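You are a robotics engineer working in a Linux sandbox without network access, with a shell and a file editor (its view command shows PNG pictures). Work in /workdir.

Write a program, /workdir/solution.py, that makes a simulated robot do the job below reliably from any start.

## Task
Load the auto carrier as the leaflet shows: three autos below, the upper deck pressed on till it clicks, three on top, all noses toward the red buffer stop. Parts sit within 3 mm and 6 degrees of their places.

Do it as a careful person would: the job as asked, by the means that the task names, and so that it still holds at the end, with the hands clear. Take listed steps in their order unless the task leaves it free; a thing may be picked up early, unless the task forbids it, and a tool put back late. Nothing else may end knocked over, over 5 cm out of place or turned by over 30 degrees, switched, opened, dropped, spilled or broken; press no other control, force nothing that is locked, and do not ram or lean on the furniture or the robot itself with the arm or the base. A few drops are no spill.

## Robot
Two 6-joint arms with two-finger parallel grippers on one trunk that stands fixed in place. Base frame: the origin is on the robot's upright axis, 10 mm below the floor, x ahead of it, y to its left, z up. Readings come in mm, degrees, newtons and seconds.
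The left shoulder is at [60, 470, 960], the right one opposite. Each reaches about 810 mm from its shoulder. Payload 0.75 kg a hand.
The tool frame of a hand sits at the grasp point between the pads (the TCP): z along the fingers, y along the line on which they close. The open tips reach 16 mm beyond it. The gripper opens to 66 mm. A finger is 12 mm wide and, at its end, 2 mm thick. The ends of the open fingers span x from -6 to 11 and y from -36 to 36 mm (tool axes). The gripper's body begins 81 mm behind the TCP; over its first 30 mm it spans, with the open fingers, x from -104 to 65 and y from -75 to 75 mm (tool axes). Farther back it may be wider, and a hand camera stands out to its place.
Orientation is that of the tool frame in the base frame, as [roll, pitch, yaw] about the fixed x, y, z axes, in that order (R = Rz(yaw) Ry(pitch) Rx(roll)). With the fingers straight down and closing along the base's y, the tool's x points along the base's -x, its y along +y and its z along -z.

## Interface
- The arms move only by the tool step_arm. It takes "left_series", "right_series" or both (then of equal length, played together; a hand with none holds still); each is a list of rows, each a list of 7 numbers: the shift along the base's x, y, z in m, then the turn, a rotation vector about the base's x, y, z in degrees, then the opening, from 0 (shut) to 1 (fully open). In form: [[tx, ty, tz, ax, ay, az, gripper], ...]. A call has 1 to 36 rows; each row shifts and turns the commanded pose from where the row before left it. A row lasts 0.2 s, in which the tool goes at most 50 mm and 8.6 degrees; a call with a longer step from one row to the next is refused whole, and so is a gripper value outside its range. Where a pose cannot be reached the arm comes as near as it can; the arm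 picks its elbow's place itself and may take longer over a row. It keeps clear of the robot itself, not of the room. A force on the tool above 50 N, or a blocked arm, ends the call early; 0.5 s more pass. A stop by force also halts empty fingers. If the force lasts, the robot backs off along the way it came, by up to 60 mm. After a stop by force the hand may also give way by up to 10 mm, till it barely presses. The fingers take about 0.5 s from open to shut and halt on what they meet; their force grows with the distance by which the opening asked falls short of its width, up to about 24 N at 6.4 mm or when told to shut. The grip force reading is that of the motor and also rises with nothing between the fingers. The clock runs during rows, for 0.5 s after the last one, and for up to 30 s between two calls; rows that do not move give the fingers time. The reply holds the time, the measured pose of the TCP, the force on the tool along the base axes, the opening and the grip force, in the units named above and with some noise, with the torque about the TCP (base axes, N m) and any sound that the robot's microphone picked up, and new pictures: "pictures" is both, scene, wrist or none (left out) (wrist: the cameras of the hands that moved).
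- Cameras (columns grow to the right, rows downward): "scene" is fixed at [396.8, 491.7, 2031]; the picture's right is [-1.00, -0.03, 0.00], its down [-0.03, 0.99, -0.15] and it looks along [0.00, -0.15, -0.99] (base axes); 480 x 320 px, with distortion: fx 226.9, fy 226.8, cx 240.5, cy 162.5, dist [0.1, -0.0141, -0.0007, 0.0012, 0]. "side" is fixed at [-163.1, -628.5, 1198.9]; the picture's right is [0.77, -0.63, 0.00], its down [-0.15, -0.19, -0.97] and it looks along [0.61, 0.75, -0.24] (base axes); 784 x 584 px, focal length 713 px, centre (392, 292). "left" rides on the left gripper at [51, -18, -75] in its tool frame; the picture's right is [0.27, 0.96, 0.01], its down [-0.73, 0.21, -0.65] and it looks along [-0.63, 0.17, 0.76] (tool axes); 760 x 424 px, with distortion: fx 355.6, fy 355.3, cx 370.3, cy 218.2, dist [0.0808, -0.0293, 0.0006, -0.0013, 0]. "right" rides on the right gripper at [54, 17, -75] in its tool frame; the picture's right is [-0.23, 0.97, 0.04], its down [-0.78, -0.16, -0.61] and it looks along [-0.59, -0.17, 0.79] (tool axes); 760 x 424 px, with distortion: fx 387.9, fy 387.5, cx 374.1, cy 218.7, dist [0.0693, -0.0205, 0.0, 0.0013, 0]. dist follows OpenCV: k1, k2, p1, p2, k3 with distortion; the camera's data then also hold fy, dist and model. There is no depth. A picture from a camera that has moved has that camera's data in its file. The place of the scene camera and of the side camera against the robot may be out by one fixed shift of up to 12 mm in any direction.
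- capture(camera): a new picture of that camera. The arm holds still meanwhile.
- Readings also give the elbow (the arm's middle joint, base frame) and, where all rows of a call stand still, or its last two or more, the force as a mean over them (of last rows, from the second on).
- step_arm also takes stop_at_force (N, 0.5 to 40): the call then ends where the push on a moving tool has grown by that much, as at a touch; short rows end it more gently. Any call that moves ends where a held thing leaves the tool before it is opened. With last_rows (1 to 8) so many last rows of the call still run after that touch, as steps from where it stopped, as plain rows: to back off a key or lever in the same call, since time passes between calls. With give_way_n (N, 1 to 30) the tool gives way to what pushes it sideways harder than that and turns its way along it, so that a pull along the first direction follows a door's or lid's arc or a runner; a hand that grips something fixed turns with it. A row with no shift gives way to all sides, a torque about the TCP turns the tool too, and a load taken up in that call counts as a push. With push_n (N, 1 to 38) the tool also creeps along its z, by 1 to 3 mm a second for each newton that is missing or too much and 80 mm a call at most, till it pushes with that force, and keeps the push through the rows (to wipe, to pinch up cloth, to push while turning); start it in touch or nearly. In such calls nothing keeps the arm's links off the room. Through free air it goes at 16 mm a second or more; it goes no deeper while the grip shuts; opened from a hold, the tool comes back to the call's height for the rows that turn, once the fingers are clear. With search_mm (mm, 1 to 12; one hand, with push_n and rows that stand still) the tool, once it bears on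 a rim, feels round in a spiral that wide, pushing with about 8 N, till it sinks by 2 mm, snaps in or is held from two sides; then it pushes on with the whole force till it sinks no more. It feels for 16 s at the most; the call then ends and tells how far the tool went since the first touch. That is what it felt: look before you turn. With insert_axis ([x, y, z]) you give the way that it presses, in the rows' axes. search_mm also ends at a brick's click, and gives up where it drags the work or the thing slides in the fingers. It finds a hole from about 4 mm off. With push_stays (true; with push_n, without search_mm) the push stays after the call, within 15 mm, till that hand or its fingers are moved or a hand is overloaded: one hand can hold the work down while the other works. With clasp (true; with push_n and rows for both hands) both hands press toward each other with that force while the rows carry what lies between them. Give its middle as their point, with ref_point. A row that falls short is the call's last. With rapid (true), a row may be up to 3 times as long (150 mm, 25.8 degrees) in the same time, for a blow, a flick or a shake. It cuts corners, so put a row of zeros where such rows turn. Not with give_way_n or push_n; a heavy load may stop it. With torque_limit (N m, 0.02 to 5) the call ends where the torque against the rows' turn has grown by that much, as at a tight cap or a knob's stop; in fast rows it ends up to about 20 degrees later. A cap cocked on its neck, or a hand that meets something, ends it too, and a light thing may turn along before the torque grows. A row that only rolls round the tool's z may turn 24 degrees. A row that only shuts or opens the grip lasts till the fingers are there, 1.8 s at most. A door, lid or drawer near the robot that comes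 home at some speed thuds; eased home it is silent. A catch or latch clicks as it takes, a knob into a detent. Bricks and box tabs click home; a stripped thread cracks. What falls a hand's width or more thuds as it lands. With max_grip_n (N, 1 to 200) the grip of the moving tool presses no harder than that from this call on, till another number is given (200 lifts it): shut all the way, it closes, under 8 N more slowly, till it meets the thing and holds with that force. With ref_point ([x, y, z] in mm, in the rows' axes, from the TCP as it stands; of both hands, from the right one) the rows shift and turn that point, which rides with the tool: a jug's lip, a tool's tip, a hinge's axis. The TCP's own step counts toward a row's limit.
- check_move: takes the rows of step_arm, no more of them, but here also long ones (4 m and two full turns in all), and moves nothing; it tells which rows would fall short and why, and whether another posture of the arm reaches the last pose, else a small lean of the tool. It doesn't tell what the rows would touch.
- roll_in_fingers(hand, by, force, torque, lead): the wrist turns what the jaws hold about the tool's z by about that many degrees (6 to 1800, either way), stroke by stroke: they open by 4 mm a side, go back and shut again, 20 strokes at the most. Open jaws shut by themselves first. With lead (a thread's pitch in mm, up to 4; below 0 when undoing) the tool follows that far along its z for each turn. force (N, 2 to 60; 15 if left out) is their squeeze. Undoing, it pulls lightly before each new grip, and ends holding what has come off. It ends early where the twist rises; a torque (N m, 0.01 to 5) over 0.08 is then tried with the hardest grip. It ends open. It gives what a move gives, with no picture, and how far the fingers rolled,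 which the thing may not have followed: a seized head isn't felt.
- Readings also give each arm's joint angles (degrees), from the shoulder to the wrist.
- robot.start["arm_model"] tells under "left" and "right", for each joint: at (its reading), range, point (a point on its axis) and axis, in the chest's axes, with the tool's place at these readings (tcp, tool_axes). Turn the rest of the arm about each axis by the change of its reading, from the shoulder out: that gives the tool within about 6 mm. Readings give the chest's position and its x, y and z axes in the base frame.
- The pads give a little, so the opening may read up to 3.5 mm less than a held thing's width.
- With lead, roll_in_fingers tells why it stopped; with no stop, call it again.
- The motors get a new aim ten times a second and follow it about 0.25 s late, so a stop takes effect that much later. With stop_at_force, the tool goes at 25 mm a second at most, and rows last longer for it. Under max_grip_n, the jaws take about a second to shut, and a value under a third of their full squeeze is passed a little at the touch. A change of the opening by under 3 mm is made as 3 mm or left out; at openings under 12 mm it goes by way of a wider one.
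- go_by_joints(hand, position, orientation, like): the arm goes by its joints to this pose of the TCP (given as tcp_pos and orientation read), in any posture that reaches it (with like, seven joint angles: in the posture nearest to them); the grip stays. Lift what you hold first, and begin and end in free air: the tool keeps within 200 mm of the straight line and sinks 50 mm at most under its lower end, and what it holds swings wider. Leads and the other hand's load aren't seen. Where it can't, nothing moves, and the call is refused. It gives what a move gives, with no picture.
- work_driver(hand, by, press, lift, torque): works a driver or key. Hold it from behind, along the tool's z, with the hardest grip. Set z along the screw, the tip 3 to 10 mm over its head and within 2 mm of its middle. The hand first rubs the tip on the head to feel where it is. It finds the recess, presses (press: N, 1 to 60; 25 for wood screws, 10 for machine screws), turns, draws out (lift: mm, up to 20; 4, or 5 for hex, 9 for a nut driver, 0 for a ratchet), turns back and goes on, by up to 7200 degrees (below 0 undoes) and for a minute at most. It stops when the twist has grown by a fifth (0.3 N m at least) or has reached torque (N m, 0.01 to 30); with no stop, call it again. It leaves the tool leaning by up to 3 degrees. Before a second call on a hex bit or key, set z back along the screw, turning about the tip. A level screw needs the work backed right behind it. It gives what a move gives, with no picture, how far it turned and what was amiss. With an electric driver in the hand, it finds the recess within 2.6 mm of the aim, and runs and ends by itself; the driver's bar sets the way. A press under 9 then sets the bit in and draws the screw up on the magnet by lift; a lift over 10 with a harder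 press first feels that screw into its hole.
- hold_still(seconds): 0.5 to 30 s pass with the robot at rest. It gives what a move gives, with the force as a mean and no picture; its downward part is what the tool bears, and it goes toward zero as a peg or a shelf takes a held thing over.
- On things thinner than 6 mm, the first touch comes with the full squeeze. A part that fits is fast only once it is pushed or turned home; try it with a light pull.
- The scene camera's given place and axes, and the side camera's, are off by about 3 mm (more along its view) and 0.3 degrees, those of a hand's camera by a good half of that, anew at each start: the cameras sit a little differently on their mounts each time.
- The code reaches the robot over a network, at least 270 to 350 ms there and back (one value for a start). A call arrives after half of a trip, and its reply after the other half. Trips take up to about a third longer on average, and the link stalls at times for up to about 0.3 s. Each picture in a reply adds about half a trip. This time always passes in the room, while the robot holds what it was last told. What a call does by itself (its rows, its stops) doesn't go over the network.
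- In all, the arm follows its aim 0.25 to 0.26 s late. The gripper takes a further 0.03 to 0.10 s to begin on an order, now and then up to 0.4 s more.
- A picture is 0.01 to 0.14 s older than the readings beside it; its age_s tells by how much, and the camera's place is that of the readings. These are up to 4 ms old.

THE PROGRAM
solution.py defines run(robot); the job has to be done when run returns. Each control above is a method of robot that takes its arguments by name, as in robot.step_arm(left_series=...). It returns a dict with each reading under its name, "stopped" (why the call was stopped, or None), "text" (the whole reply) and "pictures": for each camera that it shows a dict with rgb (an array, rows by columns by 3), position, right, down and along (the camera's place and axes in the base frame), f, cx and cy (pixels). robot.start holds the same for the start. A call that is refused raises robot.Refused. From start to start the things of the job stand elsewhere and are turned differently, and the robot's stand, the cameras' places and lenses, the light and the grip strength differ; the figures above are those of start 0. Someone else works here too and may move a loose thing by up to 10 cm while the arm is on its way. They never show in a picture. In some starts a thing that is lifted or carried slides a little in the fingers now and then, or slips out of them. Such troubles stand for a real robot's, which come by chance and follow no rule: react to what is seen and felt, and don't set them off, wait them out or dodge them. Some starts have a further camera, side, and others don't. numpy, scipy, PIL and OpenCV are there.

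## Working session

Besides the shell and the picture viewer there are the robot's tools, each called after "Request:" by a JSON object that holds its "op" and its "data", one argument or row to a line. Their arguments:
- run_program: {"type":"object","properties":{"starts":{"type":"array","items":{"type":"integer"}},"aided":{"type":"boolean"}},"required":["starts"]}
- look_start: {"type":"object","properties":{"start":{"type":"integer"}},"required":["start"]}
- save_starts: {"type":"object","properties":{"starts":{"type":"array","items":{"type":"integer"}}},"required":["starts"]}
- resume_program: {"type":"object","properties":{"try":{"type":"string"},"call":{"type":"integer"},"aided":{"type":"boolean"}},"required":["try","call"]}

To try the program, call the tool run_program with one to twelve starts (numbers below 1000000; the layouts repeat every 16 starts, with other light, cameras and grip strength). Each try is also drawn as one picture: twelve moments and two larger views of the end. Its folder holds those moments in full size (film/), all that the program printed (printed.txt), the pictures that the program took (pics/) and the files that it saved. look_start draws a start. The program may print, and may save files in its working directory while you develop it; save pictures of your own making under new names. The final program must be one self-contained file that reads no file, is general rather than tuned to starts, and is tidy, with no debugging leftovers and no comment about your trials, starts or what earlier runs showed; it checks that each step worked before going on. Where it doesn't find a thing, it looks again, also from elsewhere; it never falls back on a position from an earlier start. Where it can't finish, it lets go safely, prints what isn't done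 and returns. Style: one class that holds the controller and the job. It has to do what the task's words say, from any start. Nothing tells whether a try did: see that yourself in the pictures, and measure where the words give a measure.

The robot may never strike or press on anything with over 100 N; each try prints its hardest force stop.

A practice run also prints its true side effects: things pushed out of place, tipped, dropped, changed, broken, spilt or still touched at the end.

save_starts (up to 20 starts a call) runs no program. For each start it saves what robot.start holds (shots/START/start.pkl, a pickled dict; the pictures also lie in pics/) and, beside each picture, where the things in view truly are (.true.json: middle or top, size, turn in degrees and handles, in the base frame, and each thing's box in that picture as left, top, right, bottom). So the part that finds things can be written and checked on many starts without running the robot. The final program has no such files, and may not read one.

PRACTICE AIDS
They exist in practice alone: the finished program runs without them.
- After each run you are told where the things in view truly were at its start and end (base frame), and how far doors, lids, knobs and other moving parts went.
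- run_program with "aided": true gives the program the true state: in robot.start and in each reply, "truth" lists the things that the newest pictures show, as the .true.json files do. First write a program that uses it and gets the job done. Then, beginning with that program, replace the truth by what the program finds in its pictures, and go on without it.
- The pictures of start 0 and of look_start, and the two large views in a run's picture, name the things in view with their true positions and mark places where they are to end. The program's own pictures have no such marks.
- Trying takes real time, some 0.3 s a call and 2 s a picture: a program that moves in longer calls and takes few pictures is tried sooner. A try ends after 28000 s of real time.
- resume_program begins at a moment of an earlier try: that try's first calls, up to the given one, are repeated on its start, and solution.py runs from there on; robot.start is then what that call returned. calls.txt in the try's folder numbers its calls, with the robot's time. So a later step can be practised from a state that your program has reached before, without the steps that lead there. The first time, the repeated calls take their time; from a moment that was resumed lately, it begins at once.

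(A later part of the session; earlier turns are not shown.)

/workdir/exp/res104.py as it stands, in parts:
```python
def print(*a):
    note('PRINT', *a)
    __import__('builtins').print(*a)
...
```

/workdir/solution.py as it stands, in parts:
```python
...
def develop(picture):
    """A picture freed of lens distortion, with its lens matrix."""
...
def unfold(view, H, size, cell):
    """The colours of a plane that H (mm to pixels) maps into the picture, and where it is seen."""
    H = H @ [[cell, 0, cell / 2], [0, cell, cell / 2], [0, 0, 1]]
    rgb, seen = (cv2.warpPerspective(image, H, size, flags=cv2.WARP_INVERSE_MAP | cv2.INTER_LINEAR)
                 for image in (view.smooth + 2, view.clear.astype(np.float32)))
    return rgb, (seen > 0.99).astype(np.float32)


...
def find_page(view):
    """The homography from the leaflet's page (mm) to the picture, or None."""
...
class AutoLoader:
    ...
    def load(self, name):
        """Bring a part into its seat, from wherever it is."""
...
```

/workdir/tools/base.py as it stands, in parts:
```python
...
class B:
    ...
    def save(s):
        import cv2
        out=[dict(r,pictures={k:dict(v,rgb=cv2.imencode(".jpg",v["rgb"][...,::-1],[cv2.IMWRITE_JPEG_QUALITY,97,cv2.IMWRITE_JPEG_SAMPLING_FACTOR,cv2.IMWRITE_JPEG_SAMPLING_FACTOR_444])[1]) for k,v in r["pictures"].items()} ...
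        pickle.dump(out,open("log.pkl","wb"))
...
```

```bash
cd /workdir && cat > exp/chk045.py <<'EOF'
import numpy as np
E={
162:[(470,167,822,-93),(474,241,846,-92),(470,167,846,-93),(467,93,846,-93),(475,241,869,-93),(471,167,869,-93),(466,93,869,-93),(470,167,851,87)],
163:[(518,285,813,-75),(499,354,836,-75),(518,286,836,-75),(537,216,836,-75),(500,354,859,-75),(519,285,859,-74),(538,216,859,-75),(518,285,841,105)],
164:[(411,276,811,161),(474,253,834,161),(411,276,833,160),(348,298,833,161),(474,254,855,161),(411,276,854,161),(347,298,854,162),(411,276,838,161)],
165:[(473,224,825,145),(531,183,848,146),(473,224,848,145),(415,265,848,145),(531,183,870,144),(473,224,870,144),(414,265,870,145),(473,224,853,145)],
166:[(417,370,819,-152),(477,402,842,-151),(416,369,842,-152),(356,337,841,-152),(476,402,864,-151),(416,370,863,-152),(356,337,862,-152),(416,370,846,28)],
167:[(445,224,815,107),(466,155,838,107),(445,224,838,107),(424,293,838,107),(466,155,861,107),(445,224,861,107),(424,294,861,106),(445,224,843,-73)],
168:[(393,156,827,97),(403,79,852,97),(393,156,852,97),(383,233,852,97),(403,79,877,96),(393,156,877,96),(383,233,877,97),(393,156,858,-83)],
169:[(467,260,811,106),(487,192,834,106),(467,260,834,106),(447,328,834,106),(487,193,856,106),(467,260,856,106),(447,327,856,105),(467,260,839,106)],
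170:[(501,160,822,38),(445,116,845,38),(501,160,846,38),(558,204,846,38),(445,115,867,38),(501,160,868,38),(558,204,869,38),(501,160,850,-142)],
171:[(454,282,817,-105),(474,356,842,-105),(454,282,842,-105),(435,207,842,-105),(474,357,866,-105),(454,282,866,-105),(435,207,866,-105),(454,282,847,-105)],
172:[(491,179,820,-127),(534,236,843,-127),(491,179,843,-126),(449,123,843,-128),(534,235,865,-127),(491,179,865,-127),(449,123,865,-127),(491,179,848,-127)],
173:[(466,277,824,-5),(392,284,848,-5),(466,277,849,-4),(540,270,849,-4),(391,284,871,-5),(465,277,872,-5),(540,269,873,-5),(466,277,854,-5)]}
EOF
sed -n '/^for s,P/,$p' exp/chk040.py >> exp/chk045.py; python3 exp/chk045.py
cat > exp/pages.py <<'EOF'
import sys,glob,json,numpy as np,cv2
sys.path.insert(0,'/workdir')
import solution as S
from PIL import Image
tiles=[]
for run in sys.argv[1:]:
    best=None
    for f in sorted(glob.glob(run+'/pics/*_left.png'))[1:4]:
        p=json.load(open(f[:-4]+'.json'));p['rgb']=np.array(Image.open(f).convert('RGB'))
        try: v=S.develop(p)
        except KeyError as e: print(p.keys());raise
        H=S.find_page(v)
        if H is None: continue
        rgb,seen=S.unfold(v,H,(402,293),1)
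        if best is None or seen.mean()>best[0]: best=(seen.mean(),rgb)
    im=np.clip(best[1]/np.percentile(best[1].reshape(-1,3),85,axis=0)*225,0,255).astype(np.uint8).copy()
    cv2.putText(im,run[-3:],(330,30),0,0.9,(0,0,255),2);tiles.append(im)
Image.fromarray(np.vstack([np.hstack(tiles[i:i+4]) for i in range(0,12,4)])).save('view/pages045.png')
EOF
python3 exp/pages.py runs/045_start*
```

```text
162 scale 1.029 worst mm 1.1 worst deg 1.0 deck z/scale 28.2 level gap/scale 22.3
163 scale 0.994 worst mm 1.5 worst deg 1.0 deck z/scale 28.2 level gap/scale 23.1
164 scale 0.931 worst mm 1.2 worst deg 1.0 deck z/scale 29.0 level gap/scale 22.6
165 scale 0.989 worst mm 0.7 worst deg 1.0 deck z/scale 28.3 level gap/scale 22.2
166 scale 0.951 worst mm 1.4 worst deg 1.0 deck z/scale 28.4 level gap/scale 22.4
167 scale 1.005 worst mm 0.8 worst deg 1.0 deck z/scale 27.9 level gap/scale 22.9
168 scale 1.078 worst mm 0.5 worst deg 1.0 deck z/scale 28.7 level gap/scale 23.2
169 scale 0.978 worst mm 0.9 worst deg 1.0 deck z/scale 28.6 level gap/scale 22.5
170 scale 0.997 worst mm 1.0 worst deg 0.0 deck z/scale 28.1 level gap/scale 22.4
171 scale 1.073 worst mm 1.1 worst deg 0.0 deck z/scale 28.0 level gap/scale 22.4
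172 scale 0.979 worst mm 0.9 worst deg 1.0 deck z/scale 28.6 level gap/scale 22.5
173 scale 1.036 worst mm 1.5 worst deg 1.0 deck z/scale 29.0 level gap/scale 22.5Traceback (most recent call last):
  File "/workdir/exp/pages.py", line 12, in <module>
    H=S.find_page(v)
  File "/workdir/solution.py", line 568, in find_page
    R = (inv(view.pose) @ turn(z=heading(view.pose) - 180 - turned) @ turn(x=-90 - PAGE_LEAN))[:3, :3]
             ^^^^^^^^^
AttributeError: 'types.SimpleNamespace' object has no attribute 'pose'
```

```bash
cd /workdir && sed -i 's/^        H=S.find_page(v)/        v.pose=S.camera_pose(p);H=S.find_page(v)/' exp/pages.py && python3 exp/pages.py runs/045_start* && ls -la view/pages045.png
```

```text
-rw-r--r-- 1 agent agent 1624608 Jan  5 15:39 view/pages045.png
```

View /workdir/view/pages045.png

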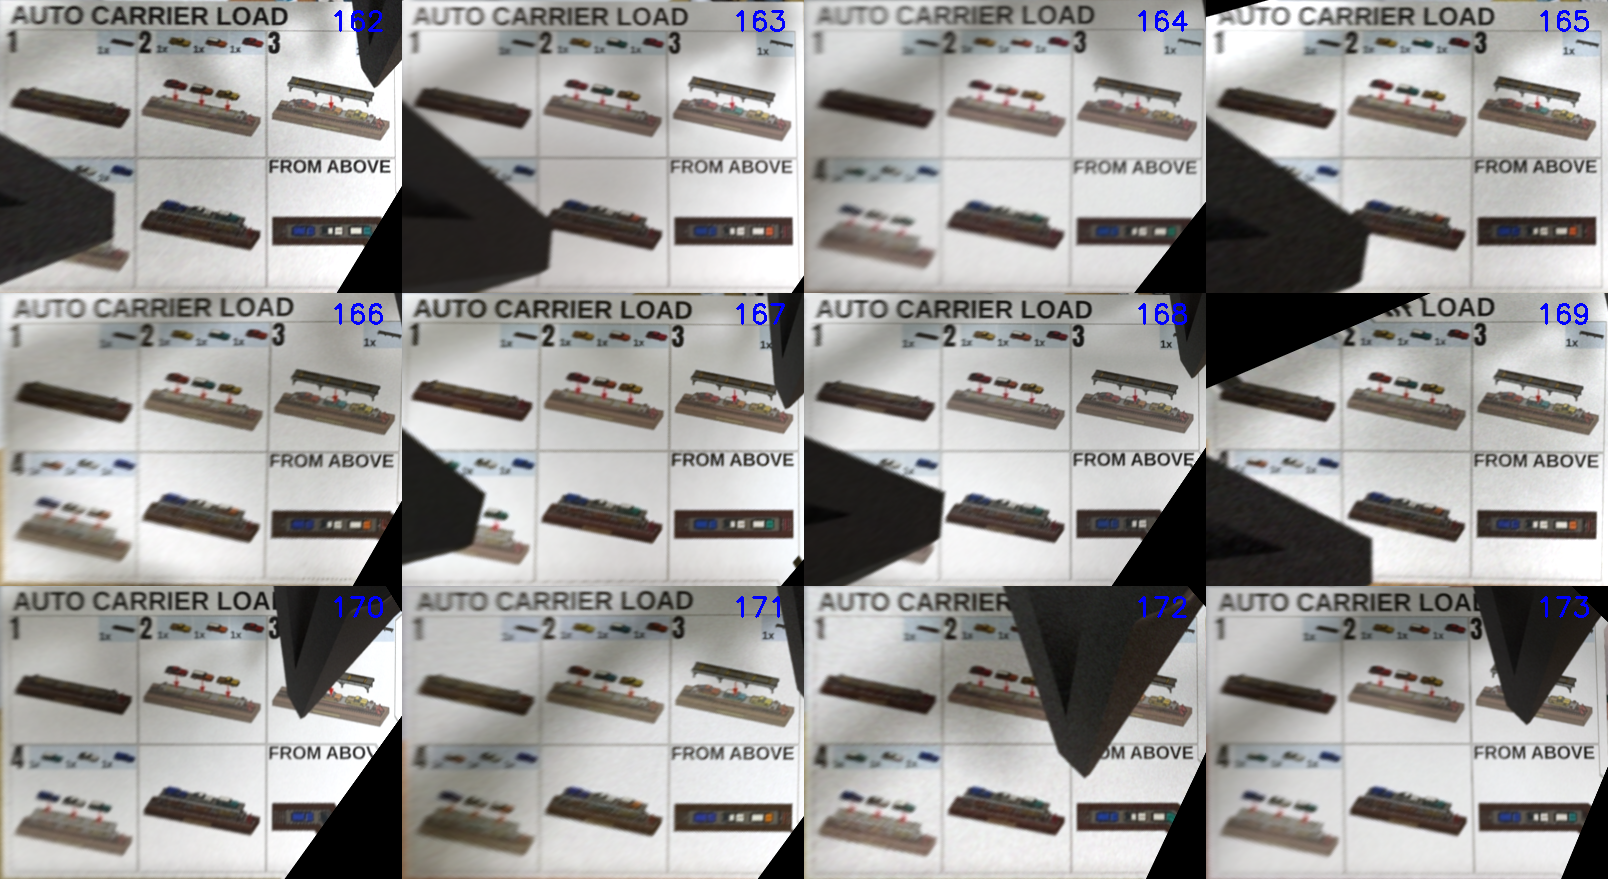

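View /workdir/runs/045_start171/film.png

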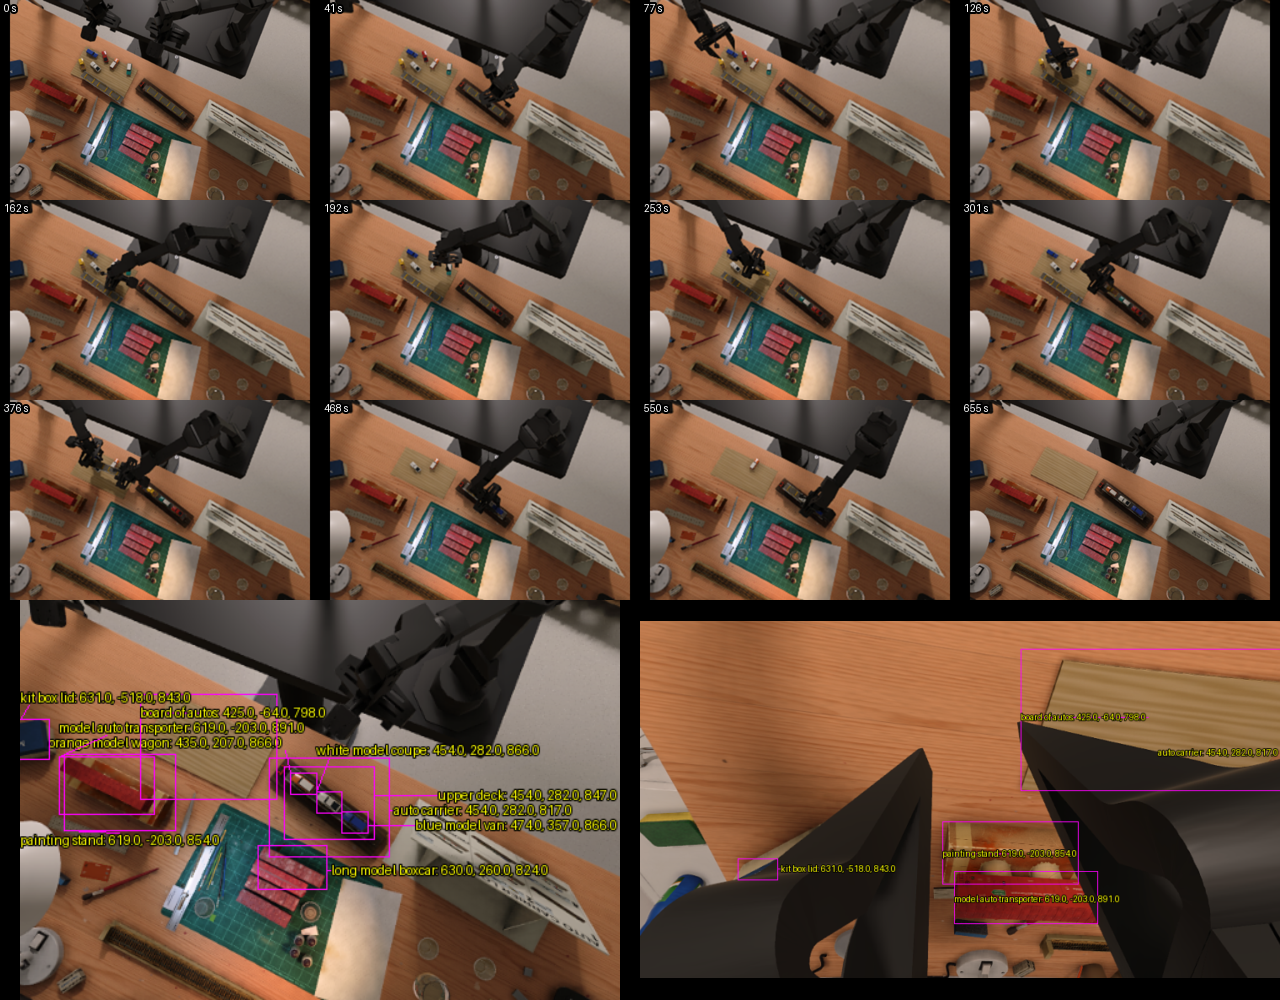

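```bash
cd /workdir && cmp solution.py runs/045_start173/solution.py && echo same-as-tested; grep -n "^import\|^from\|^class " solution.py; grep -n -i "trial\|debug\|truth\|todo\|start [0-9]\|open(" solution.py; grep -n "print(" solution.py; cat runs/045_*/printed.txt | sed 's/the [a-z]* [a-z]* has slipped/auto has slipped/; s/the .* is not where/part is not where/' | sort | uniq -c
```

```text
same-as-tested
11:from functools import cache
12:from itertools import permutations, product
13:from types import SimpleNamespace as Record
15:import cv2
16:import numpy as np
17:from scipy.spatial import ConvexHull
18:from scipy.spatial.transform import Rotation
856:class AutoLoader:
1860:            print(f"Setback: {setback}.")
1920:            print("The carrier is loaded.")
1922:            print(f"Stopped, as {failure}. Not done: {', '.join(steps)}.")
      3 Setback: auto has slipped out of the fingers.
      8 Setback: part is not where it was.
     12 The carrier is loaded.
```

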